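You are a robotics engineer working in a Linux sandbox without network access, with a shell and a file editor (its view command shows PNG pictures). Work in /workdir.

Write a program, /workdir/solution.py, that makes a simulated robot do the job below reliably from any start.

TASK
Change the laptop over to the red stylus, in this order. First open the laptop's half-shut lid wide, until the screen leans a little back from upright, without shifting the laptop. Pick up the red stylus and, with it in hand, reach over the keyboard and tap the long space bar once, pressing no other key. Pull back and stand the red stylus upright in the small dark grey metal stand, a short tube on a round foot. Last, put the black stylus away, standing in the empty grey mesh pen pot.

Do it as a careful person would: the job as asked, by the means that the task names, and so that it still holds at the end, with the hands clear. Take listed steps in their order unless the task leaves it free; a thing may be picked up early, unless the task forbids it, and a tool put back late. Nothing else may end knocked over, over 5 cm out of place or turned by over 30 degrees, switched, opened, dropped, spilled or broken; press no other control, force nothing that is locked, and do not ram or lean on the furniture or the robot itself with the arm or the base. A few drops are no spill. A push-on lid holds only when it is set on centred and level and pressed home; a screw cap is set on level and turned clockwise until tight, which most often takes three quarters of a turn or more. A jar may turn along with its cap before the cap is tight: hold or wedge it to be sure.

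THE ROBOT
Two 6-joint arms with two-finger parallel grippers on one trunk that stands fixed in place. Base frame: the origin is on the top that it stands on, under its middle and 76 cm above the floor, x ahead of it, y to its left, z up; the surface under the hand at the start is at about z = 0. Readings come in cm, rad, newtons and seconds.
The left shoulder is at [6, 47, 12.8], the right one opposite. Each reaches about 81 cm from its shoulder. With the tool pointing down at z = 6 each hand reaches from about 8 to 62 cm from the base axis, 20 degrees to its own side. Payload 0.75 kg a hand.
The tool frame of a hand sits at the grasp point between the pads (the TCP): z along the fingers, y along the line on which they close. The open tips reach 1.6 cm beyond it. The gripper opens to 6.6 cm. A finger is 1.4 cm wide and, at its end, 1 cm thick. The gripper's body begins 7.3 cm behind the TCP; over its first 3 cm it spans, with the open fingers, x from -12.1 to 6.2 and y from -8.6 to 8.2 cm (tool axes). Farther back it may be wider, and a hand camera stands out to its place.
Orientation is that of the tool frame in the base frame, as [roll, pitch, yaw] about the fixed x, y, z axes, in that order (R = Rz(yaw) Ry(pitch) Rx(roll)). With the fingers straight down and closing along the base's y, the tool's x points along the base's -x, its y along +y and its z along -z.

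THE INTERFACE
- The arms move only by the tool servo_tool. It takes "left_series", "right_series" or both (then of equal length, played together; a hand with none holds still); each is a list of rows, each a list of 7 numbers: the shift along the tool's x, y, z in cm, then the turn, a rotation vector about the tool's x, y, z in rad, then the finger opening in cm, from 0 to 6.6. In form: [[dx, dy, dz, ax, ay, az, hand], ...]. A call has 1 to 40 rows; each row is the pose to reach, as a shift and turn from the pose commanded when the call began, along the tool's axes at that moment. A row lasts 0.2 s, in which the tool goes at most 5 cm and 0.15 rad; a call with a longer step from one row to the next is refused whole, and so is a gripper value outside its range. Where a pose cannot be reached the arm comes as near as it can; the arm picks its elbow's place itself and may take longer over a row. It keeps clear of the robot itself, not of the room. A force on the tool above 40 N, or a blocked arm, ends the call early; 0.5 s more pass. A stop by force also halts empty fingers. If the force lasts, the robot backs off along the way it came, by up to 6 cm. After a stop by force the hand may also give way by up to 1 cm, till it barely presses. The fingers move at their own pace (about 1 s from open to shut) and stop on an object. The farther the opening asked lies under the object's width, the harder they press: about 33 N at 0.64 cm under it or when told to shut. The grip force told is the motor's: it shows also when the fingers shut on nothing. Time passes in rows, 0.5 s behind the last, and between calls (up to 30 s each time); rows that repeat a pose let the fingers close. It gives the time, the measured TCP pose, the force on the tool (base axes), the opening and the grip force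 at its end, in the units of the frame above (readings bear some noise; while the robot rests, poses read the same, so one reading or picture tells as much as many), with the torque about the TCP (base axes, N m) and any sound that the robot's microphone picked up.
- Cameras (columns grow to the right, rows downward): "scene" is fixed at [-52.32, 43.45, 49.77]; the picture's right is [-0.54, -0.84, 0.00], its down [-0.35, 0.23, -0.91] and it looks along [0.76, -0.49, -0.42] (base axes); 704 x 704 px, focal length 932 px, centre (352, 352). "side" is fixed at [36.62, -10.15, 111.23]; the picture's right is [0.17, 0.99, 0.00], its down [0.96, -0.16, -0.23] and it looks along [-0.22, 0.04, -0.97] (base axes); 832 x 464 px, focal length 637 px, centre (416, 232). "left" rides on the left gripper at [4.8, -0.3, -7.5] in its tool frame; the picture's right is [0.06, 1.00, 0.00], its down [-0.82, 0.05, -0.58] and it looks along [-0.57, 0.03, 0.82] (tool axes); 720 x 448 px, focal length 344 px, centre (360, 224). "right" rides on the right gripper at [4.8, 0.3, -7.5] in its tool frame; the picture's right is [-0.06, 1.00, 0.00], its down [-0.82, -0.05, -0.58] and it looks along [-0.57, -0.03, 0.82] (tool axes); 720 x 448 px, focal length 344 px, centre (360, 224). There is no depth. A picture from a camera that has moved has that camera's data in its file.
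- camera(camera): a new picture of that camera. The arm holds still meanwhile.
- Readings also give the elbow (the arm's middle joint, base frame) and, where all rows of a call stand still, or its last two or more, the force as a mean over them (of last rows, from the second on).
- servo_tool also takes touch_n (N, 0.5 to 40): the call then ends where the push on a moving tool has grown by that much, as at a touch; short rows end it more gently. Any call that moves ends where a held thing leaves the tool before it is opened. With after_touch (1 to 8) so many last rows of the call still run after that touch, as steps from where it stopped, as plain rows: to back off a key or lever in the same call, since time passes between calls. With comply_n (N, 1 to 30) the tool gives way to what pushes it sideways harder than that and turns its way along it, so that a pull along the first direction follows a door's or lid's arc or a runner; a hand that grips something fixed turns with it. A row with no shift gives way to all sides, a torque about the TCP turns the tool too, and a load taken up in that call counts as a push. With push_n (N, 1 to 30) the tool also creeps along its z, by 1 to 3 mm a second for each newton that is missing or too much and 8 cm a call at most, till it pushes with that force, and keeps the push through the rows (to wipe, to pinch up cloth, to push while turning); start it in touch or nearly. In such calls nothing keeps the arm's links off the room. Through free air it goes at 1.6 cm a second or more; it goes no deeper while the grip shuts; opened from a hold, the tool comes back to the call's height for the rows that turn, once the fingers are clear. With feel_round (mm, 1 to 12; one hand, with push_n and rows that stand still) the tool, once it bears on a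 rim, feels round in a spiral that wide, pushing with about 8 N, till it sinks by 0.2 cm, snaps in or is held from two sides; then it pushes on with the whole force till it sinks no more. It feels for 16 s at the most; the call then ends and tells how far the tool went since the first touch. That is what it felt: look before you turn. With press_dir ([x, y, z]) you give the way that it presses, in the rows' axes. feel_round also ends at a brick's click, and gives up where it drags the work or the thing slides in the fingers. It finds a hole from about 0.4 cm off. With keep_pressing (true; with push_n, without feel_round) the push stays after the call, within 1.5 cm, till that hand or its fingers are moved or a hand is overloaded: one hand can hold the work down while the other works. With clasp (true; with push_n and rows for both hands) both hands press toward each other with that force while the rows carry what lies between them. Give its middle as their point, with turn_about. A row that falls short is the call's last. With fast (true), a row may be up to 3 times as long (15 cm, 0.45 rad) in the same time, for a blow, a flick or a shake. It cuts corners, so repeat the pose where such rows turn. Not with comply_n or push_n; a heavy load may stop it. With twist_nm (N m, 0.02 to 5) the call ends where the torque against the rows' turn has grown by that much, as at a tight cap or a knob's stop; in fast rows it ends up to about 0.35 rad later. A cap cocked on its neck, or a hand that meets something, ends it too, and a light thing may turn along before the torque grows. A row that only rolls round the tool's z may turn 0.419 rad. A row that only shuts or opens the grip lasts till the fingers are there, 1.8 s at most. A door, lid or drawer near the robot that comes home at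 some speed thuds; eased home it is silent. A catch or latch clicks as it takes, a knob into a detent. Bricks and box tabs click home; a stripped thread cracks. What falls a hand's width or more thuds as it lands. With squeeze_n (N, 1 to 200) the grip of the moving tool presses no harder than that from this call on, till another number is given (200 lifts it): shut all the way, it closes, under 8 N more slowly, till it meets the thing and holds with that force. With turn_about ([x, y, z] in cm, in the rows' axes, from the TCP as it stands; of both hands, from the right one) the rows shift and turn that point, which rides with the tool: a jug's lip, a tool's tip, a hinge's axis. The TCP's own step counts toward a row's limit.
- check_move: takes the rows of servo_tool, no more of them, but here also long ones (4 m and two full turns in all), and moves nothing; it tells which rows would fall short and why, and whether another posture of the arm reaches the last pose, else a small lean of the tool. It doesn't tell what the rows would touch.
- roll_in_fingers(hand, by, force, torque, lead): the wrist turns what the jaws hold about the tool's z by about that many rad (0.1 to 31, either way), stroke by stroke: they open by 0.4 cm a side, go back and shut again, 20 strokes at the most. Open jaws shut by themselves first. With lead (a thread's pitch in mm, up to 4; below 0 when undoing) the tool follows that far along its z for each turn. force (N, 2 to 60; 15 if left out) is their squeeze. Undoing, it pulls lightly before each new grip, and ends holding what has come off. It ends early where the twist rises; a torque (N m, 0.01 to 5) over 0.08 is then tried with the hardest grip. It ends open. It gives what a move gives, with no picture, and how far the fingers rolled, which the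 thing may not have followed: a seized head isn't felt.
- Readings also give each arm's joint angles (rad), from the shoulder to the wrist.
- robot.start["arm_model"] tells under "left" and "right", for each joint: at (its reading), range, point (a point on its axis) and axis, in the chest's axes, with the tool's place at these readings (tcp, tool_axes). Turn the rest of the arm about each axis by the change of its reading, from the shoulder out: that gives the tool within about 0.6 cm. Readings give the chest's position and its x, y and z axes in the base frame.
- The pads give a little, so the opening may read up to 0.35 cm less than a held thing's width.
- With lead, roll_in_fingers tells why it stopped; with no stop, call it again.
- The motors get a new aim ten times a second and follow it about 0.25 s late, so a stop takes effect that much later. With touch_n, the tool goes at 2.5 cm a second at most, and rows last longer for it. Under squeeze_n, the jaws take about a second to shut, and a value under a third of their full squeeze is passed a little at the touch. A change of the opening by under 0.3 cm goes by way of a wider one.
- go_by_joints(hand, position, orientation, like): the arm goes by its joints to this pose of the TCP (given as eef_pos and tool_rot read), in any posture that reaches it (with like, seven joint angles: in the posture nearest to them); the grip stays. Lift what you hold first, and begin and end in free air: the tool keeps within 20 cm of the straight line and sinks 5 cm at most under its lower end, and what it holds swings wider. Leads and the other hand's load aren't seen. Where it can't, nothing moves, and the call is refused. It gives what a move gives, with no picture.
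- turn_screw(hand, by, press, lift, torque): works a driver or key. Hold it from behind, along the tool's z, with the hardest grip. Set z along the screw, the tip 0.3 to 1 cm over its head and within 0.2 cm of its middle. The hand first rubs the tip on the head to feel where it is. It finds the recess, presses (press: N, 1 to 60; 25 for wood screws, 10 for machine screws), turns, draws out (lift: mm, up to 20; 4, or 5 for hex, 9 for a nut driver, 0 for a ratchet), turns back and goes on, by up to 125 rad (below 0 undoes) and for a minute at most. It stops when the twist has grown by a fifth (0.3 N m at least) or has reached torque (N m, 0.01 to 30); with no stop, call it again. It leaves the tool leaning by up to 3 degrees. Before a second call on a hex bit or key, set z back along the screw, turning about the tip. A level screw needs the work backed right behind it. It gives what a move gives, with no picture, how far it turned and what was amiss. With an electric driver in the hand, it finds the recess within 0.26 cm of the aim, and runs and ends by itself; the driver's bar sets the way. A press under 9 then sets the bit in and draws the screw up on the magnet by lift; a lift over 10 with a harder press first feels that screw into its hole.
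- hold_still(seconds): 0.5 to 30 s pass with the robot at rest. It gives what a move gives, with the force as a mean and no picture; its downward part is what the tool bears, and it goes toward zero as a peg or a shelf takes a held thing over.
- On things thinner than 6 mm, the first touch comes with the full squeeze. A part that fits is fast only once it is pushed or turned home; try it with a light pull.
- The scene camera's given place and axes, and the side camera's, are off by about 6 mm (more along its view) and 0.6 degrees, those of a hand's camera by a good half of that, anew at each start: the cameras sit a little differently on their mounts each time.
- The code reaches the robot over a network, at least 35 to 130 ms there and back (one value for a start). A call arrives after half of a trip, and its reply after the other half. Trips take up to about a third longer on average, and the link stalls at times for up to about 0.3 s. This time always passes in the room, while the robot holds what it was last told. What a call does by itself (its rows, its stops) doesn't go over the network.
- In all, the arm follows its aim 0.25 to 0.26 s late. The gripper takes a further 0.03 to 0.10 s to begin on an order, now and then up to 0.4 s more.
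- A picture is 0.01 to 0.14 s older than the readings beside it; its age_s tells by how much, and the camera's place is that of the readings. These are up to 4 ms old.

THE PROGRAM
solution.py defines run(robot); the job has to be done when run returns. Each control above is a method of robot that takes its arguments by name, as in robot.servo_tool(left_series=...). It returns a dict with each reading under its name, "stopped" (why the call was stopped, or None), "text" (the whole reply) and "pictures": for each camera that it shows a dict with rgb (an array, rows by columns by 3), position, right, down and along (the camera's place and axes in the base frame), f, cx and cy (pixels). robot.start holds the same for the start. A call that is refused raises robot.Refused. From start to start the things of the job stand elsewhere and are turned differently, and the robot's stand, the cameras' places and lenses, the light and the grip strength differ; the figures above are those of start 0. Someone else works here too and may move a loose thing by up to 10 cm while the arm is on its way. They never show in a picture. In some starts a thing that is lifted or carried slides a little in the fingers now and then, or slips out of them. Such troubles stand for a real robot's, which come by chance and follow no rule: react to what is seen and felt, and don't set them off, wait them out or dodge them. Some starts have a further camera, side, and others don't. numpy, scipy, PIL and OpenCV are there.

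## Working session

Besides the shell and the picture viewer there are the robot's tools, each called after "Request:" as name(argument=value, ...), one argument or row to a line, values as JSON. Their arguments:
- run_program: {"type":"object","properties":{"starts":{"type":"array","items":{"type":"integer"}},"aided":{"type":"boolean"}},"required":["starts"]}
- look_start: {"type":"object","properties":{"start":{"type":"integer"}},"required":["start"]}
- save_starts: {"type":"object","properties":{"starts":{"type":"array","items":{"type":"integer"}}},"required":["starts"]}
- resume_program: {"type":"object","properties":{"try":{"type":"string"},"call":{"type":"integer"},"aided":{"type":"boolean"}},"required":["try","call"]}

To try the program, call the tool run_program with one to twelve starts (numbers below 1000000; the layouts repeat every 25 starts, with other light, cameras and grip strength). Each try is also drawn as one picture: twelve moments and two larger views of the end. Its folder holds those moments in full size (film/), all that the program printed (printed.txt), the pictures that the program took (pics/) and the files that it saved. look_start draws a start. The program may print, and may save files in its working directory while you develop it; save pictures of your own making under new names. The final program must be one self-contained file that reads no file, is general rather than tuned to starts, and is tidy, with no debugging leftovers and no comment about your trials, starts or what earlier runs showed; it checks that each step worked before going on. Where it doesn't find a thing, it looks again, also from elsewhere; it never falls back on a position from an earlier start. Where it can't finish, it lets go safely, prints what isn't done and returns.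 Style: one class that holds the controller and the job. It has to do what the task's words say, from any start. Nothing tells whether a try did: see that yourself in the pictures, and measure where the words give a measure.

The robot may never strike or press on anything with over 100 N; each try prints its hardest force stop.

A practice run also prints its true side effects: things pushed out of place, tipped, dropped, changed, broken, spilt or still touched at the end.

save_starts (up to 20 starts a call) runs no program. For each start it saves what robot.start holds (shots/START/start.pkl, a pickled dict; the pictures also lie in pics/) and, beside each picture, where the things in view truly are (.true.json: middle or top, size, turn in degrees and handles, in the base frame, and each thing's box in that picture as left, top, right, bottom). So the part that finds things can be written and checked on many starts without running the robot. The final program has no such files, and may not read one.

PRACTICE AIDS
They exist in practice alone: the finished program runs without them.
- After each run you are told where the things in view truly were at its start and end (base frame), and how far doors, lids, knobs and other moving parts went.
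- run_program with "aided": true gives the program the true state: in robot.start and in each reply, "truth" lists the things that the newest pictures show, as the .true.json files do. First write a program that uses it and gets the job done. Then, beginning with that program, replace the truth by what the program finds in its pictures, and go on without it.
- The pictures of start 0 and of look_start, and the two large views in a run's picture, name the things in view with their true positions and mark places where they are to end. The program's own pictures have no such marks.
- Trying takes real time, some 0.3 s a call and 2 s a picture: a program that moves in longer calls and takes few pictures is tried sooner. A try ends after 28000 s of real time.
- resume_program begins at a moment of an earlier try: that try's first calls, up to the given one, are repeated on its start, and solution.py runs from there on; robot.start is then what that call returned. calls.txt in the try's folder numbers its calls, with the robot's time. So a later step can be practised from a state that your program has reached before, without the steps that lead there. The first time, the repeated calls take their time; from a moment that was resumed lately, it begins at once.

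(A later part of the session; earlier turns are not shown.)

View /tmp/a.png

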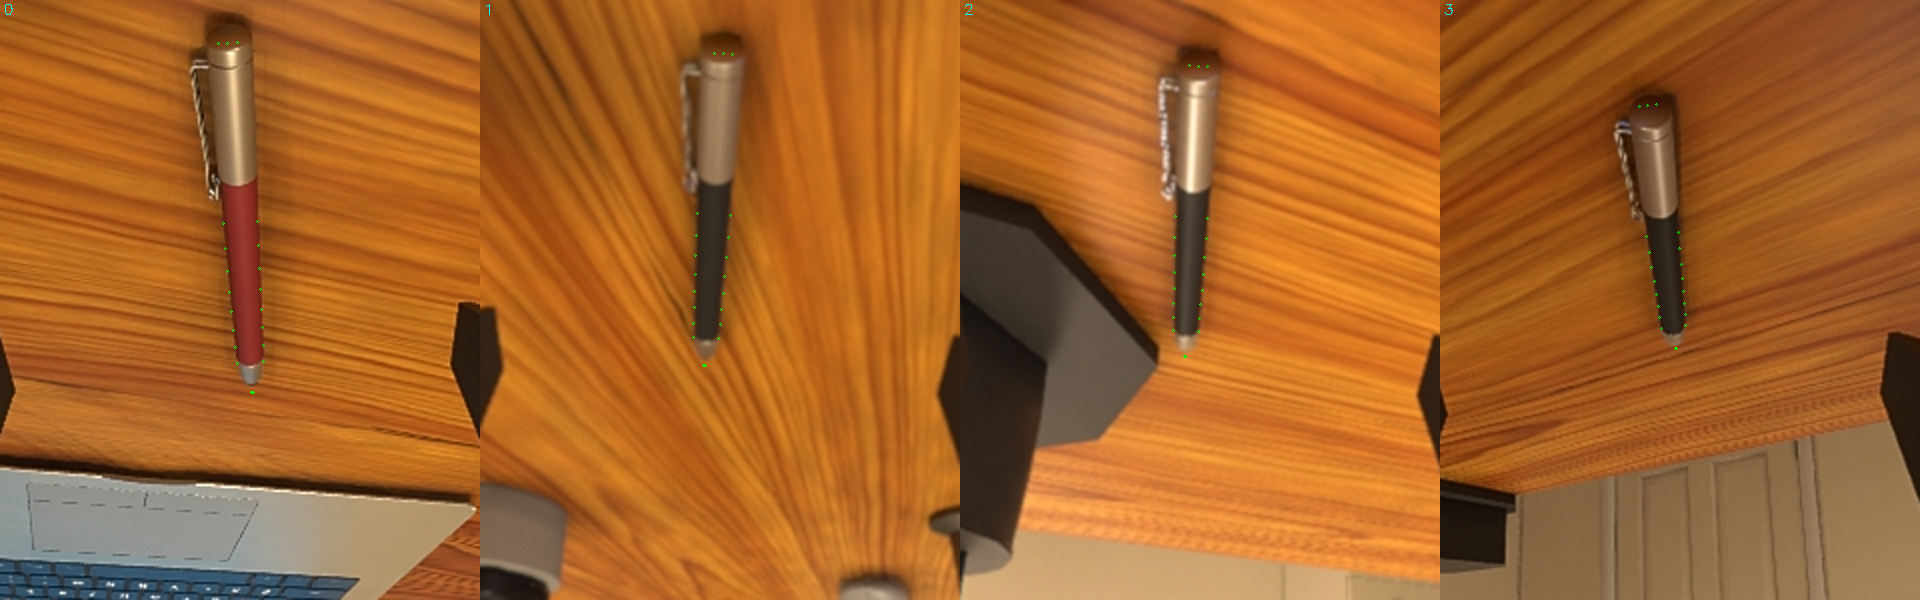

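```bash
cd /workdir && ls -la . src dev runs && wc -l src/*.py && cat src/00_head.py
```

```text
.:
total 108
drwxr-xr-x  8 agent agent  4096 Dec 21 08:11 .
drwxr-xr-x 22 root  root   4096 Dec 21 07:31 ..
-rwxr-xr-x  1 agent agent   149 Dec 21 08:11 build.sh
drwxr-xr-x  2 agent agent  4096 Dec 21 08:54 dev
drwxr-xr-x  2 agent agent  4096 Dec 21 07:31 pics
drwxr-xr-x 21 agent agent  4096 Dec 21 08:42 runs
drwxr-xr-x 42 agent agent  4096 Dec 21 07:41 shots
-rw-r--r--  1 agent agent 67989 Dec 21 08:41 solution.py
drwxr-xr-x  2 agent agent  4096 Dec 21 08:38 src
drwxr-xr-x  3 agent agent  4096 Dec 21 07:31 start0

dev:
total 15660
drwxr-xr-x 2 agent agent    4096 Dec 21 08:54 .
drwxr-xr-x 8 agent agent    4096 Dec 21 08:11 ..
-rw-r--r-- 1 agent agent    4301 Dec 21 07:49 ba0.py
-rw-r--r-- 1 agent agent    4218 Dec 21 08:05 cal.py
-rw-r--r-- 1 agent agent     493 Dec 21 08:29 common.py
-rw-r--r-- 1 agent agent     686 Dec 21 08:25 fake.py
-rw-r--r-- 1 agent agent     889 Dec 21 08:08 fing.py
-rw-r--r-- 1 agent agent    1680 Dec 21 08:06 fit0.py
-rw-r--r-- 1 agent agent    1790 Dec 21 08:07 fit1.py
-rw-r--r-- 1 agent agent    2763 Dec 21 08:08 fit2.py
-rw-r--r-- 1 agent agent     655 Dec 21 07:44 k0.py
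-rw-r--r-- 1 agent agent    1212 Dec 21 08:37 k1.py
-rw-r--r-- 1 agent agent    1742 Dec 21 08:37 k2.py
-rw-r--r-- 1 agent agent    1465 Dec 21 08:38 k3.py
-rw-r--r-- 1 agent agent     754 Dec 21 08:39 k4.py
-rw-r--r-- 1 agent agent    1855 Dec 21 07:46 kin.py
-rw-r--r-- 1 agent agent     962 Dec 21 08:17 m1.py
-rw-r--r-- 1 agent agent     618 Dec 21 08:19 m2.py
-rw-r--r-- 1 agent agent     742 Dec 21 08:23 m3.py
-rw-r--r-- 1 agent agent    1121 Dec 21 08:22 m4.py
-rw-r--r-- 1 agent agent     437 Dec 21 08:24 m5.py
-rw-r--r-- 1 agent agent   64721 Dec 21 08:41 main.py
-rw-r--r-- 1 agent agent     869 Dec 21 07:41 mont.py
-rw-r--r-- 1 agent agent    1076 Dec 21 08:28 p1.py
-rw-r--r-- 1 agent agent 1975245 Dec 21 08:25 place0.pkl
-rw-r--r-- 1 agent agent 1975245 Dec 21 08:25 place1.pkl
-rw-r--r-- 1 agent agent 1975245 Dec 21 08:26 place12.pkl
-rw-r--r-- 1 agent agent 1975245 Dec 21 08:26 place17.pkl
-rw-r--r-- 1 agent agent 1975245 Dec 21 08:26 place19.pkl
-rw-r--r-- 1 agent agent 1975245 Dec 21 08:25 place5.pkl
-rw-r--r-- 1 agent agent 1975245 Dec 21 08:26 place7.pkl
-rw-r--r-- 1 agent agent 1975245 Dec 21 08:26 place9.pkl
-rw-r--r-- 1 agent agent     557 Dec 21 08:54 r1.py
-rw-r--r-- 1 agent agent     281 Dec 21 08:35 show.py
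-rw-r--r-- 1 agent agent     905 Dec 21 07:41 summ.py
-rw-r--r-- 1 agent agent    1801 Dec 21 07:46 t1.py
-rw-r--r-- 1 agent agent    2218 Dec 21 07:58 t2.py
-rw-r--r-- 1 agent agent    3165 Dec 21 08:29 t_a.py
-rw-r--r-- 1 agent agent    2775 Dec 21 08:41 t_log.py
-rw-r--r-- 1 agent agent     486 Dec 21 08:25 tail_survey.py
-rw-r--r-- 1 agent agent     918 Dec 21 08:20 truth.py
-rw-r--r-- 1 agent agent     549 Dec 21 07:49 vis.py

runs:
total 84
drwxr-xr-x 21 agent agent 4096 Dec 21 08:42 .
drwxr-xr-x  8 agent agent 4096 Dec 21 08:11 ..
drwxr-xr-x  4 agent agent 4096 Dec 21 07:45 003_start1
drwxr-xr-x  4 agent agent 4096 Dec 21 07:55 004_start1
drwxr-xr-x  4 agent agent 4096 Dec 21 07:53 004_start26
drwxr-xr-x  4 agent agent 4096 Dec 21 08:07 005_start17
drwxr-xr-x  4 agent agent 4096 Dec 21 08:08 005_start24
drwxr-xr-x  4 agent agent 4096 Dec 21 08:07 005_start9
drwxr-xr-x  4 agent agent 4096 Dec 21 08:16 006_start0
drwxr-xr-x  4 agent agent 4096 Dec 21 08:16 006_start1
drwxr-xr-x  4 agent agent 4096 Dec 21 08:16 006_start12
drwxr-xr-x  4 agent agent 4096 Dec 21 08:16 006_start17
drwxr-xr-x  4 agent agent 4096 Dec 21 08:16 006_start19
drwxr-xr-x  4 agent agent 4096 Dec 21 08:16 006_start5
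drwxr-xr-x  4 agent agent 4096 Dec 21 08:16 006_start7
drwxr-xr-x  4 agent agent 4096 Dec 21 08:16 006_start9
drwxr-xr-x  4 agent agent 4096 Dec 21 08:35 007_start0
drwxr-xr-x  4 agent agent 4096 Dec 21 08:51 008_start0
drwxr-xr-x  4 agent agent 4096 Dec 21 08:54 008_start17
drwxr-xr-x  4 agent agent 4096 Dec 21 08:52 008_start5
drwxr-xr-x  4 agent agent 4096 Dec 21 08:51 008_start9

src:
total 80
drwxr-xr-x 2 agent agent  4096 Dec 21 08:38 .
drwxr-xr-x 8 agent agent  4096 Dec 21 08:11 ..
-rw-r--r-- 1 agent agent  8094 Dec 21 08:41 00_head.py
-rw-r--r-- 1 agent agent 14011 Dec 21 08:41 10_kin.py
-rw-r--r-- 1 agent agent  9700 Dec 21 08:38 20_cal.py
-rw-r--r-- 1 agent agent 18156 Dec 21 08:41 30_things.py
-rw-r--r-- 1 agent agent 14760 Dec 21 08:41 40_job.py
  171 src/00_head.py
  252 src/10_kin.py
  166 src/20_cal.py
  302 src/30_things.py
  290 src/40_job.py
 1181 total
"""Change the laptop over to the red stylus.

The arms' readings are off by some degrees, so the program first calibrates both arms and their
hand cameras on the grain of the table. All things are then found in hand pictures by fitting
their shapes, and looked at again just before they are touched. Lengths are in cm, angles in rad.
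"""
import itertools

import cv2
import numpy as np
from scipy import ndimage
from scipy.spatial.transform import Rotation

HANDS = ("left", "right")
X, Y, Z = np.eye(3)

# The arm: upper arm (with its offset), forearm, wrist to TCP, and the posture to wait in.
ELBOW = np.array([5.955, 0.0, 30.0])
FOREARM, HAND = 30.0, 20.0
PARKED = np.array([0.0, -0.335, 1.585, 0.0, 1.9, 0.0])
WIDE, AJAR, LOOSE = 6.6, 3.2, 2.0
HEADINGS = np.radians(np.arange(0, 360, 10))

# The things. A stylus from its tip: end of the cone, start of the clip, start of the cap, length; its radius.
CONE, CLIP, CAP, STYLUS, BARREL = 1.45, 7.95, 8.7, 12.2, 0.46
STAND_FOOT, STAND_TUBE, STAND_HOLE, STAND_HEIGHT = 2.4, 1.0, 0.65, 5.0
POT_RADIUS, POT_HEIGHT, POT_FLOOR = 4.0, 9.8, 0.4
# The laptop in its own frame: origin under the middle of its base, x toward the hinge.
DECK = np.array([11.4, 16.25, 1.0])
HINGE, LID, LID_FACE = np.array([11.05, 0.0, 0.9]), 22.5, 0.15
KEYBOARD, SPACE_BAR = np.array([[-1.3, -13.85], [9.75, 13.85]]), np.array([-0.33, 2.33, 1.15])
# The contrast along its outline from which a thing counts as found.
CLEAR_ENOUGH = {"laptop": 0.15, "lid": 0.1, "held": 0.15, "red": 0.4, "black": 0.4, "stand": 0.27, "pot": 0.35}
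WORDS = {"laptop": "laptop", "red": "red stylus", "black": "black stylus", "stand": "stand", "pot": "pen pot"}
# The lid's angle when it is wide open, and how far it may be off; the tilts with which a stylus may be taken.
OPEN, OPEN_WITHIN = np.radians([104, 5])
TILTS = np.radians([30, 35, 25, 40, 20, 5, -15])

# The gripper in its tool frame. Balls are (x, y, z, radius); a finger's y counts from its pad.
FINGER_END = np.array([[0.82, 0.0, 1.6], [-0.19, 0.0, 1.6]])
PAD = np.array([0.5, 0.0, 1.3])
FINGER_HULL = np.array([[0.82, 0, 1.6], [-0.19, 0, 1.6], [0.82, 0.2, 1.6], [-0.19, 0.2, 1.6], [2.5, 0.35, -5],
                        [-3.8, 1.1, -5], [2.45, 3.3, -5], [1.8, 1.8, -2.5], [2.0, 0.4, -6.3], [0, 4.5, -6.3]])
FINGER_BALLS = np.array([[0.3, 0.2, 1.1, 0.55], [0.25, 0.3, 0.2, 0.85], [0.6, 0.5, -1.2, 0.9], [-0.4, 0.5, -1.2, 0.9],
                         [1.0, 0.8, -3.0, 1.1], [-0.9, 0.8, -3.0, 1.1], [1.8, 1.2, -5.2, 1.4], [-1.7, 1.2, -5.2, 1.4]])
BODY_BALLS = np.array([[x, y, -9.0, 2.1] for x in (-1.5, 1.3) for y in np.linspace(-6.8, 6.8, 7)]
                      + [[x, y, z, 2.2] for x, z in ((-9.9, -10.6), (-10.3, -12.0), (-7.6, -11.8)) for y in (-1.2, 1.2)]
                      + [[-4.5, 0, -12.0, 2.0], [3.5, 0, -8.4, 0.9], [5.1, 0, -8.3, 1.3],
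                         [-0.5, 0, -13.0, 3.6], [0, 0, -16.5, 4.0], [0, 0, -20.0, 4.0]])

# The robot's fixed parts as upright or leaning rods: (one end, other end, radius).
POLE = [((0, 0, 0), (0, 0, 3.0), 5.8), ((0, 0, 3.0), (-1.0, 0, 8.0), 4.5), ((-1.0, 0, 8.0), (-22.0, 0, 55.0), 2.4)]
ARM_FOOT = [(11.0, 1.5), (7.0, 8.5), (5.0, 17.0)]

# The part of the table that is searched (x and y ranges), and how tall other things on it may be.
AREA = np.array([[-8.0, 68.0], [-60.0, 56.0]])
CLUTTER_HEIGHT = 16

# Survey poses of the left hand, mirrored for the right: TCP, heading and tilt (degrees).
SURVEY = [((24, 27, 31), 0, -14), ((18, 28, 24), 40, -15), ((30, 20, 28), -40, 20), ((24, 8, 26), -70, 5),
          ((24, 24, 33), -90, -15), ((38, 24, 28), -130, -15), ((24, 20, 30), -165, -10),
          ((22, 15, 23), -165, -55), ((27, 2, 23), 100, -55)]


def turn(axis, angle):
    """Rotation matrices about a unit axis; the angle may be an array."""
    k = np.cross(np.eye(3), axis)
    angle = np.asarray(angle, float)[..., None, None]
    return np.eye(3) + np.sin(angle) * k + (1 - np.cos(angle)) * (k @ k)


def frame(rot=np.eye(3), pos=(0, 0, 0)):
    """4 x 4 poses from rotations and positions."""
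    rot, pos = np.asarray(rot, float), np.asarray(pos, float)
    pose = np.zeros(np.broadcast_shapes(rot.shape[:-2], pos.shape[:-1]) + (4, 4))
    pose[..., :3, :3], pose[..., :3, 3], pose[..., 3, 3] = rot, pos, 1
    return pose


def carry(pose, points):
    """Points (n, 3) taken out of the frame of each pose."""
    return points @ np.swapaxes(pose[..., :3, :3], -1, -2) + pose[..., None, :3, 3]


def shifted(pose, shift):
    return frame(pose[..., :3, :3], pose[..., :3, 3] + shift)


def tool_pose(pos, heading, tilt):
    """Fingers down, then swung by tilt toward the heading, to which the tool's -x side points."""
    return frame(turn(Z, heading) @ turn(Y, np.pi - tilt), pos)


def lying(place, height=0.0):
    """Poses on the table from x, y and, if there is one, a heading."""
    place = np.asarray(place, float)
    heading = place[..., 2] if place.shape[-1] > 2 else 0.0
    return frame(turn(Z, heading), place[..., :1] * X + place[..., 1:2] * Y + height * Z)


def lid_pose(laptop, angle):
    """Frame of the lid: origin on the hinge, x up along the screen, z out of the lid's back."""
    return lying(laptop) @ frame(turn(Y, angle) @ turn(Z, np.pi), HINGE)


def stylus_pose(tip, heading, dip):
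    """Frame of a stylus: origin at its tip, x the way it points, which is dip below the heading."""
    return frame(turn(Z, heading) @ turn(Y, dip), tip)


def lying_stylus(place):
    return lying(place, BARREL) @ frame(pos=STYLUS / 2 * X)


def grasp(tilt):
    """Pose in the tool of a lying stylus that is taken by the barrel with the fingers tilted toward its tip."""
    rot = turn(Y, np.pi - tilt)
    corners = FINGER_END @ rot.T
    return np.linalg.inv(frame(rot, [1.15 - CLIP - corners[0, 0], 0, 0.05 - BARREL - corners[:, 2].min()]))


def choices(*values):
    """All combinations of the values, one array for each."""
    return np.array(list(itertools.product(*values)), float).T


def unit(v):
    return v / np.maximum(np.linalg.norm(v, axis=-1, keepdims=True), 1e-9)


def rod_distance(points, a, b):
    a, b = np.asarray(a, float), np.asarray(b, float)
    along = np.clip((points - a) @ (b - a) / ((b - a) @ (b - a)), 0, 1)
    return np.linalg.norm(points - a - along[..., None] * (b - a), axis=-1)


def box_distance(points, pose, low, high):
    local = (points - pose[:3, 3]) @ pose[:3, :3]
    out = np.maximum(low - local, local - high)
    return np.linalg.norm(np.maximum(out, 0), axis=-1) + np.minimum(out.max(-1), 0)


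def can_distance(points, middle, radius, height):
    out = np.stack([np.linalg.norm(points[..., :2] - middle[:2], axis=-1) - radius, points[..., 2] - height], -1)
    return np.linalg.norm(np.maximum(out, 0), axis=-1) + np.minimum(out.max(-1), 0)


class StylusJob:
    """The controller of both arms and the job. A step that can't be done raises RuntimeError."""

    def __init__(self, robot):
        self.robot = robot
        self.state = dict(robot.start)
        self.random = np.random.default_rng(0)
        model = robot.start["arm_model"]
        chest = np.array(robot.start["chest position"])
        self.shoulder = {h: chest + model[h]["point"][1] for h in HANDS}
        self.sense = {h: np.sign(model[h]["axis"][0][2]) for h in HANDS}
        self.limits = {h: np.delete(model[h]["range"], 2, 0).T for h in HANDS}
        # Per arm: 6 joint offsets, tilt (2) and shift (3) of its foot, turn (3) and shift (3) of its camera.
        self.errors = {h: np.zeros(17) for h in HANDS}
        self.mount = {}
        # Where each joint comes to rest against its aim, after it has moved up and after it has moved down.
        self.slack = {h: np.array([[-2, 0, -2, -3, -2, -3], [2, 24, 13, 3, 6, 3]]) / 1000 for h in HANDS}
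        self.aim = {h: self.joints(h) for h in HANDS}
        self.opening = {h: WIDE for h in HANDS}
        self.held = {h: None for h in HANDS}
        self.views, self.matches = [], []
        self.place, self.stowed, self.clutter = {}, {}, None
        self.lid = self.carried = self.missing = self.way_out = None
        self.tapped = False
```

```bash
cd /workdir && cat src/10_kin.py
```

```text
    # ------------------------------------------------------------------ kinematics

    def joints(self, hand):
        return np.delete(self.state[hand + "_joint angles"], 2)

    def foot(self, hand, errors):
        return frame(turn(X, errors[6]) @ turn(Y, errors[7]), self.shoulder[hand] + errors[8:11])

    def chain(self, hand, q, errors=None):
        """Elbow, wrist and tool pose at joint readings q: truly, or as read if errors are zero."""
        errors = self.errors[hand] if errors is None else errors
        q, sense, foot = np.moveaxis(q + errors[:6], -1, 0), self.sense[hand], self.foot(hand, errors)
        rot = foot[:3, :3] @ turn(Z, sense * q[0]) @ turn(Y, q[1])
        elbow = foot[:3, 3] + rot @ ELBOW
        rot = rot @ turn(Y, q[2]) @ turn(Z, sense * q[3])
        wrist = elbow + FOREARM * rot[..., 2]
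        rot = rot @ turn(Y, q[4]) @ turn(Z, sense * q[5])
        return elbow, wrist, frame(rot, wrist + HAND * rot[..., 2])

    def tool(self, hand):
        return self.chain(hand, self.joints(hand))[2]

    def read_pose(self, hand, q):
        return self.chain(hand, q, np.zeros(17))[2]

    def solve_arm(self, hand, poses, errors=None):
        """Joint readings for tool poses, for both ways to bend the wrist; NaN where out of reach."""
        errors = self.errors[hand] if errors is None else errors
        local = np.linalg.inv(self.foot(hand, errors)) @ poses
        wrist = local[..., :3, 3] - HAND * local[..., :3, 2]
        upper, lean = np.linalg.norm(ELBOW), np.arctan2(ELBOW[0], ELBOW[2])
        cosine = ((wrist ** 2).sum(-1) - upper ** 2 - FOREARM ** 2) / (2 * upper * FOREARM)
        bend = np.arccos(np.where(abs(cosine) < 1, cosine, np.nan))
        waist = np.arctan2(wrist[..., 1], wrist[..., 0])
        lift = (np.arctan2(np.hypot(wrist[..., 0], wrist[..., 1]), wrist[..., 2])
                - np.arctan2(FOREARM * np.sin(bend), upper + FOREARM * np.cos(bend)))
        rest = turn(Y, -lift - bend) @ turn(Z, -waist) @ local[..., :3, :3]
        sense = self.sense[hand]
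        return np.array([np.stack([sense * waist, lift - lean, bend + lean,
                                   sense * np.arctan2(way * rest[..., 1, 2], way * rest[..., 0, 2]),
                                   way * np.arccos(np.clip(rest[..., 2, 2], -1, 1)),
                                   sense * np.arctan2(way * rest[..., 2, 1], -way * rest[..., 2, 0])], -1)
                         for way in (1, -1)]) - errors[:6]

    def nearest_posture(self, hand, pose, q, errors=None):
        options = self.solve_arm(hand, pose, errors)
        options = q + (options - q + np.pi) % (2 * np.pi) - np.pi
        return options[np.argmin(abs(options - q).sum(-1))]

    def joint_room(self, hand, q):
        """How far the joints stay from their ends, and the elbow from being stretched out."""
        low, high = self.limits[hand]
        room = np.minimum(np.minimum(q - low, high - q).min(-1), (q[..., 2] - 0.45) / 2)
        return np.nan_to_num(room, nan=-1.0)

    # ------------------------------------------------------------------ clearance

    def balls(self, hand, q, opening, held):
        """Balls that cover the arm at postures q: centres (..., n, 3), radii and the name of each one's part."""
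        elbow, wrist, tool = self.chain(hand, q)
        fingers = np.vstack([(FINGER_BALLS + [0, opening / 2, 0, 0]) * [1, side, 1, 1] for side in (1, -1)])
        parts = {"body": BODY_BALLS, "finger": fingers}
        if held is not None:
            parts["load"] = np.c_[carry(held, np.outer(np.linspace(0.4, STYLUS - 0.4, 12), -X)), np.full(12, 0.5)]
        local = np.vstack(list(parts.values()))
        steps = np.linspace(0, 1, 7)[:, None]
        fore = elbow[..., None, :] + steps[:-1] * (wrist - elbow)[..., None, :]
        upper = self.shoulder[hand] + steps[2:-1] * (elbow - self.shoulder[hand])[..., None, :]
        names = [name for name, part in parts.items() for _ in part] + ["fore"] * 6 + ["upper"] * 4
        radii = np.r_[local[:, 3], 5.5, 4.0, 3.2, 3.2, 4.0, 4.0, 3.5, 3.5, 3.5, 4.5]
        return np.concatenate([carry(tool, local[:, :3]), fore, upper], -2), radii, np.array(names)

    def clearance(self, hand, q, opening=None, held=None, touching=(), alone=False):
        """Least gap between the arm and all else at postures q. Fingers and load may meet what is in touching."""
        centres, radii, part = self.balls(hand, q, self.opening[hand] if opening is None else opening, held)
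        gaps = {"table": centres[..., 2], **self.thing_distances(centres)}
        working = np.isin(part, ("finger", "load"))
        gap = np.min([np.where(working & (name in touching), np.inf, g) for name, g in gaps.items()], 0)
        gap = np.where(part == "upper", gap, np.minimum(gap, self.fixed_distance(centres)))
        gap = (gap - radii).min(-1)
        head = (part == "body") & (np.arange(len(part)) < len(BODY_BALLS) - 3) | working
        pairs = [(head, centres[..., -10:, :], radii[-10:] - 0.5)]
        if not alone:
            other = HANDS[1 - HANDS.index(hand)]
            others, sizes, _ = self.balls(other, self.joints(other), WIDE, None)
            pairs.append((np.ones(len(part), bool), others, sizes + 1.0))
        for mine, others, sizes in pairs:
            apart = np.linalg.norm(centres[..., mine, None, :] - others[..., None, :, :], axis=-1)
            gap = np.minimum(gap, (apart - radii[mine, None] - sizes).min((-1, -2)))
        return gap

    def rate(self, hand, paths, opening, held=None, touching=(), margin=0.4):
        """For paths of tool poses (n, k, 4, 4): how safely the arm can follow each, up to 1, and its first posture.

        Below 0 it can't. Fingers and load may meet what is in touching. The last pose leads back out into free air.
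        """
        q = self.solve_arm(hand, paths)
        room = np.minimum(self.joint_room(hand, q), np.nan_to_num(abs(q[..., 4])) - 0.15).min(-1)
        steady = abs(np.diff(q, axis=-2)).max((-1, -2)) < 0.7
        rating = np.where(steady, np.minimum((room - 0.05) / 0.2, 1), -1.0)
        able = rating > 0
        if able.any():
            gap = self.clearance(hand, q[able, :-1], opening, held, touching, alone=True).min(-1)
            rating[able] = np.minimum(rating[able], (gap - margin) / 1.6)
        branch, index = rating.argmax(0), np.arange(len(paths))
        return rating[branch, index], q[branch, index, 0]

    # ------------------------------------------------------------------ motion

    def note(self, reply):
        """Keeps the readings of a reply, and sees to it that what is held is still there."""
        self.state.update({"heard": "", **reply})
        for hand in HANDS:
            if self.held[hand] is not None and self.opening[hand] == 0 and self.state[hand + "_width"] < 0.4:
                self.missing = self.carried
                self.unload(hand)
                raise RuntimeError(f"the {WORDS[self.missing]} slipped out of the fingers")
        return reply

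    def unload(self, hand):
        """The held stylus counts as lying on the table under the hand from now on."""
        middle = self.tool(hand) @ self.held[hand] @ frame(pos=-STYLUS / 2 * X)
        self.place[self.carried] = np.r_[middle[:2, 3], np.arctan2(-middle[0, 1], middle[1, 1])]
        self.held[hand] = self.carried = None

    def route(self, hand, goal):
        """Postures between which the arm can go by its joints, clear of everything."""
        start, held = self.joints(hand), self.held[hand]
        ends = self.clearance(hand, np.array([start, goal]), held=held)

        def clear(a, b):
            q = np.linspace(a, b, int(abs(b - a)[:3].max() / 0.03 + abs(b - a)[3:].max() / 0.1) + 2)
            needed = np.full(len(q), 2.5)
            for end, gap in zip((start, goal), ends):
                needed = np.minimum(needed, gap - 0.3 + 3 * np.maximum(abs(q - end).max(-1) - 0.1, 0))
            return (self.clearance(hand, q, held=held) > needed).all()

        def raised(q):
            lifted = [self.nearest_posture(hand, shifted(self.chain(hand, q)[2], up * Z), q) for up in (7, 14)]
            return [q] + [p for p in lifted if self.joint_room(hand, p) > 0.03]

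        ways = [[start, a, b, goal] for a in raised(start) for b in raised(goal)]
        for spread in np.linspace(0.15, 0.7, 60):
            _, a, b, _ = ways[self.random.integers(len(raised(start)) * len(raised(goal)))]
            via = a + self.random.uniform(0.2, 0.8) * (b - a) + self.random.normal(0, spread, 6) * [0.7, 0.7, 0.7, 1, 1, 1]
            via[1] -= spread / 2
            if self.joint_room(hand, via) > 0.05:
                ways.append([start, a, via, b, goal])
        for way in ways:
            legs = [(a, b) for a, b in zip(way, way[1:]) if a is not b]
            if all(clear(a, b) for a, b in legs):
                yield [q for a, b in legs for q in np.linspace(a, b, int(abs(b - a).max() / 1.3) + 2)[1:]]

    def travel(self, hand, goal):
        """Goes through free air to a posture; the other arm makes room first."""
        other = HANDS[1 - HANDS.index(hand)]
        if abs(goal - PARKED).max() > 0.01:
            self.park(other)
        for _ in range(5):
            way = next(self.route(hand, goal), None)
            if way is None:
                continue
            try:
                for q in way:
                    aim = q - np.where(q > self.joints(hand), *self.slack[hand])
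                    pose = self.read_pose(hand, aim)
                    reply = self.note(self.robot.go_by_joints(
                        hand=hand, position=pose[:3, 3].tolist(), like=np.insert(aim, 2, 0).tolist(),
                        orientation=Rotation.from_matrix(pose[:3, :3]).as_euler("xyz").tolist()))
                    self.aim[hand] = self.joints(hand) if reply["stopped"] else aim
                    if reply["stopped"]:
                        break
                else:
                    return
            except self.robot.Refused:
                self.travel_aside(hand)
        raise RuntimeError(f"the {hand} arm found no clear way")

    def travel_aside(self, hand):
        """Lifts the hand a little, so that the next way begins elsewhere."""
        pose = shifted(self.tool(hand), 3 * Z)
        if self.joint_room(hand, self.nearest_posture(hand, pose, self.joints(hand))) > 0.02:
            self.glide(hand, pose)

    def park(self, hand):
        if abs(self.joints(hand) - PARKED).max() > 0.1:
            self.travel(hand, PARKED)

    def play(self, hand, aims, **options):
        """Sends joint aims as rows of servo_tool."""
        for first in range(0, len(aims), 40):
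            block = aims[first:first + 40]
            steps = np.linalg.inv(self.read_pose(hand, self.aim[hand])) @ self.read_pose(hand, block)
            rows = np.c_[steps[:, :3, 3], Rotation.from_matrix(steps[:, :3, :3]).as_rotvec(),
                         np.full(len(block), self.opening[hand])]
            reply = self.note(self.robot.servo_tool(**{hand + "_series": rows.tolist()}, **options))
            self.aim[hand] = self.joints(hand) if reply["stopped"] else block[-1]
            if reply["stopped"]:
                break
        return reply

    def glide(self, hand, *poses, step=1.0, free=True):
        """Moves the tool along straight lines through poses, step cm a row, leading each joint by its slack."""
        before, last = self.joints(hand), self.tool(hand)
        path = [before]
        for pose, length in zip(poses, np.broadcast_to(step, len(poses))):
            swing = Rotation.from_matrix(pose[:3, :3] @ last[:3, :3].T).as_rotvec()
            shift = pose[:3, 3] - last[:3, 3]
            count = int(max(np.linalg.norm(shift) / length, np.linalg.norm(swing) / 0.06)) + 1
            for share in np.arange(1, count + 1) / count:
                between = frame(Rotation.from_rotvec(share * swing).as_matrix() @ last[:3, :3], last[:3, 3] + share * shift)
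                path.append(self.nearest_posture(hand, between, path[-1]))
            last = pose
        path = np.array(path)
        if np.isnan(path).any():
            raise RuntimeError(f"the {hand} arm can't reach there")
        slack, lag, way, mark, aims = self.slack[hand], before - self.aim[hand], np.zeros(6), before, []
        for previous, q in zip(path, path[1:]):
            moving = abs(q - mark) > 0.0008
            way, mark = np.where(moving, np.sign(q - mark), way), np.where(moving, q, mark)
            new = np.where(way > 0, np.minimum(slack[0], lag), np.where(way < 0, np.maximum(slack[1], lag), lag))
            if abs(new - lag).max() > 0.01:
                aims.append(previous - new)
            lag = new
            aims.append(q - lag)
        reply = self.play(hand, np.array(aims))
        if free and not reply["stopped"]:
            now = self.joints(hand)
            stuck = (abs(now - before) < 0.0008) & (abs(path - before).max(0) < 0.01)
            seen = now - self.aim[hand] - 0.002 * way * stuck
            slack[0], slack[1] = np.where(way > 0, seen, slack[0]), np.where(way < 0, seen, slack[1])
            slack[:] = np.clip(np.sort(slack, 0), -0.03, 0.06)
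        return reply

    def miss(self, hand, pose, point):
        """From where a point of the tool is to where it would be with the tool at pose."""
        return (pose - self.tool(hand))[:3] @ np.r_[point, 1]

    def settle(self, hand, pose, point=(0, 0, 0), within=0.08, step=1.0):
        """Brings the tool to a pose until the given point of it is that near to its place."""
        for _ in range(6):
            if self.glide(hand, pose, step=step)["stopped"]:
                return False
            if np.linalg.norm(self.miss(hand, pose, point)) < within:
                break
        return np.linalg.norm(self.miss(hand, pose, point)) < 3 * within

    def grip(self, hand, opening):
        if opening != self.opening[hand]:
            self.opening[hand] = opening
            self.play(hand, np.tile(self.aim[hand], (3, 1)))
```

```bash
cd /workdir && cat src/20_cal.py
```

```text
    # ------------------------------------------------------------------ pictures and calibration

    def look(self, hand):
        """A new picture of a hand's camera, with the posture in which it was taken."""
        self.note(self.robot.hold_still(seconds=0.5))
        picture = self.robot.camera(camera=hand)["pictures"][hand]
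        rgb = np.asarray(picture["rgb"], np.uint8)
        view = {"hand": hand, "q": self.joints(hand), "width": self.state[hand + "_width"], "held": self.held[hand],
                "rgb": rgb, **self.measures(rgb),
                "lens": np.array([[picture["f"], 0, picture["cx"] - 0.5], [0, picture["f"], picture["cy"] - 0.5], [0, 0, 1]]),
                "read": frame(np.array([picture["right"], picture["down"], picture["along"]]).T, picture["position"])}
        if hand in self.mount:
            self.prepare(view)
        return view

    def true_mount(self, hand, errors=None):
        errors = self.errors[hand] if errors is None else errors
        mount = self.mount[hand]
        return frame(Rotation.from_rotvec(errors[11:14]).as_matrix() @ mount[:3, :3], mount[:3, 3] + errors[14:])

    def prepare(self, view, margin=4):
        """Gives a view its true camera pose and the mask of what the fingers and their load leave free."""
        hand = view["hand"]
        q = self.nearest_posture(hand, view["read"] @ np.linalg.inv(self.mount[hand]), view["q"], np.zeros(17))
        if abs(q - view["q"]).max() < 0.05:
            view["q"] = q
        view["tool"] = self.chain(hand, view["q"])[2]
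        view["pose"] = view["tool"] @ self.true_mount(hand)
        hulls = [(FINGER_HULL + [0, view["width"] / 2, 0]) * [1, side, 1] for side in (1, -1)]
        if view["held"] is not None:
            ring = BARREL * turn(X, np.arange(8) * np.pi / 4) @ Y
            hulls.append(carry(view["held"], np.vstack([0.4 * ring, ring - CONE * X, 1.5 * ring - STYLUS * X])))
        free = np.full(view["rgb"].shape[:2], 255, np.uint8)
        for hull in hulls:
            cv2.fillConvexPoly(free, cv2.convexHull(self.project(view, carry(view["tool"], hull)).round().astype(np.int32)), 0)
        view["free"] = cv2.erode(free, np.ones((2 * margin + 1,) * 2, np.uint8))

    @staticmethod
    def measures(rgb):
        """Images of what sets things off from the wood: being grey, dark even in glare, either, in shade or red."""
        red, green, blue = np.moveaxis(np.log(cv2.GaussianBlur(rgb.astype(np.float32), (0, 0), 0.8) + 4), -1, 0)
        grey, dark = (blue - green + 1.0) / 0.6, blue - 1.7 * green + 4.0
        images = {"grey": grey, "dark": dark, "either": np.maximum(grey, dark), "shade": (5.2 - green) / 2,
                  "red": (red - green - 0.2) / 0.9,
                  "wood": (blue - red < -0.85) & (blue - green < -0.45) & (green - red < -0.25) & (red > 3.8)}
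        return {name: (255.0 * np.clip(image, 0, 1)).round().astype(np.uint8) for name, image in images.items()}

    @staticmethod
    def project(view, points):
        """Pixels of points; those behind the camera land far outside the picture."""
        local = (points - view["pose"][:3, 3]) @ view["pose"][:3, :3] @ view["lens"].T
        return np.where(local[..., 2:] > 0.5, local[..., :2] / np.maximum(local[..., 2:], 0.5), -1e4)

    @staticmethod
    def sample(image, pixels):
        flat = pixels.reshape(-1, 2).astype(np.float32)
        rows = np.pad(flat, ((0, -len(flat) % 1024), (0, 0))).reshape(-1, 1024, 2)
        values = cv2.remap(image, rows, None, cv2.INTER_LINEAR).ravel()[:len(flat)].reshape(pixels.shape[:-1])
        return values / np.float32(255) if image.dtype == np.uint8 else values

    @staticmethod
    def table_grid(cell, height=0.0, area=AREA):
        x, y = np.meshgrid(*(np.arange(low, high, cell) for low, high in area), indexing="ij")
        return np.stack([x, y, np.full_like(x, height)], -1)

    def grain(self, view, cell=0.1):
        """Features of the table's grain, found in the picture as it would be from straight above."""
        grid, camera = self.table_grid(cell), view["pose"][:3, 3]
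        pixels = self.project(view, grid)
        usable = self.sample(cv2.morphologyEx(view["wood"] & view["free"], cv2.MORPH_CLOSE, np.ones((3, 3))), pixels) > 0.99
        usable &= np.linalg.norm(grid - camera, axis=-1) < 2.1 * camera[2]
        weight = cv2.erode(usable.astype(np.float32), np.ones((5, 5)))
        grey = self.sample(np.log(view["rgb"][..., :2].sum(-1, dtype=np.float32) + 10), pixels)
        detail = (grey - cv2.blur(grey * weight, (41, 41)) / (cv2.blur(weight, (41, 41)) + 1e-3)) * weight
        image = np.clip(128 + 500 * detail, 0, 255).astype(np.uint8)
        sift = cv2.SIFT_create(2500, contrastThreshold=0.015, edgeThreshold=20)
        points = {p.pt: p for p in sift.detect(image, cv2.erode(weight, np.ones((9, 9))).astype(np.uint8))}
        if len(points) < 30:
            return None
        for point in points.values():
            point.angle = 0
        points, marks = sift.compute(image, list(points.values()))
        spots = np.array([p.pt[::-1] for p in points]) * cell + AREA[:, 0]
        rays = unit((np.c_[spots, np.zeros(len(spots))] - camera) @ view["pose"][:3, :3])
        return spots.astype(np.float32), rays, unit(marks)

    def add_grain(self, view):
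        """Matches the grain in a view with that in the views before it."""
        view["grain"] = self.grain(view)
        if view["grain"] is None:
            return
        spots, rays, marks = view["grain"]
        for index, other in enumerate(self.views):
            spots2, rays2, marks2 = other["grain"]
            alike = (marks @ marks2.T) * (abs(spots[:, None] - spots2) < 9).all(-1)
            rows, best = np.arange(len(spots)), alike.argmax(1)
            first = alike[rows, best]
            alike[rows, best] = 0
            rows = rows[(first > 0.8) & (1 - first < 0.6 * (1 - alike.max(1)))]
            if len(rows) < 20:
                continue
            _, fitting = cv2.findHomography(spots[rows], spots2[best[rows]], cv2.RANSAC, 0.2)
            if fitting is not None and fitting.sum() >= 20:
                rows = self.random.permutation(rows[fitting.ravel() > 0])[:60]
                self.matches.append((np.full(len(rows), len(self.views)), rays[rows],
                                     np.full(len(rows), index), rays2[best[rows]]))
        self.views.append(view)

    def calibrate(self):
        """Finds the errors of both arms with which all matched grain meets on the table; tells what is left, in rad."""
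        first, rays1, second, rays2 = (np.concatenate(column) for column in zip(*self.matches))
        q = np.array([view["q"] for view in self.views])
        owner = np.array([view["hand"] for view in self.views])

        def gaps(values):
            poses = np.zeros((len(q), 4, 4))
            for hand, errors in zip(HANDS, values.reshape(2, -1)):
                poses[owner == hand] = self.chain(hand, q[owner == hand], errors)[2] @ self.true_mount(hand, errors)
            spots, blur = [], 0
            for index, rays in ((first, rays1), (second, rays2)):
                rays = np.einsum("nij,nj->ni", poses[index, :3, :3], rays)
                reach = -poses[index, 2, 3] / rays[:, 2]
                spots.append(poses[index, :2, 3] + reach[:, None] * rays[:, :2])
                blur = blur + (reach / rays[:, 2]) ** 2
            return ((spots[0] - spots[1]) / np.sqrt(blur)[:, None]).ravel()

        prior = np.tile(np.repeat([0.05, 0.004, 0.1, 0.004, 0.4], [6, 2, 3, 3, 3]), 2) ** -2.0
        values = np.concatenate([self.errors[h] for h in HANDS])
        for scale in np.maximum(0.1 * 0.5 ** np.arange(12), 0.002):
            left = gaps(values)
            slope = np.array([gaps(values + 1e-5 * e) - left for e in np.eye(len(values))]) / 1e-5
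            size = np.linalg.norm(left.reshape(-1, 2), axis=1)
            weighted = slope * np.repeat(1 / (1 + (size / scale) ** 2), 2) / 0.004 ** 2
            values = values - np.linalg.solve(weighted @ slope.T + np.diag(prior), weighted @ left + prior * values)
        self.errors = dict(zip(HANDS, values.reshape(2, -1)))
        for view in self.views:
            self.prepare(view)
        return np.median(size)

    def sweep(self, hand, offset=(0, 0, 0)):
        """Pictures of the table from the survey poses of one hand."""
        views, mirror = [], np.sign(self.shoulder[hand][1])
        for pos, heading, tilt in SURVEY:
            pose = tool_pose((np.array(pos) + offset) * [1, mirror, 1], np.radians(heading) * mirror, np.radians(tilt))
            q = self.solve_arm(hand, pose)[0]
            if self.joint_room(hand, q) > 0.02 and self.clearance(hand, q, held=self.held[hand], alone=True) > 2:
                self.travel(hand, q)
                views.append(self.look(hand))
        return views

    def survey(self):
        """Looks over the table with both hands and calibrates them."""
        for offset in ((0, 0, 0), (-3, 3, 0)):
            for hand in HANDS:
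                views = self.sweep(hand, offset)
                if hand not in self.mount:
                    mounts = np.array([np.linalg.inv(self.read_pose(hand, v["q"])) @ v["read"] for v in views])
                    self.mount[hand] = frame(Rotation.from_matrix(mounts[:, :3, :3]).mean().as_matrix(),
                                             mounts[:, :3, 3].mean(0))
                for view in views:
                    self.prepare(view, margin=25)
                    self.add_grain(view)
            if len(self.matches) > 25 and self.calibrate() < 0.003:
                return
        raise RuntimeError("the arms could not be calibrated on the table")
```

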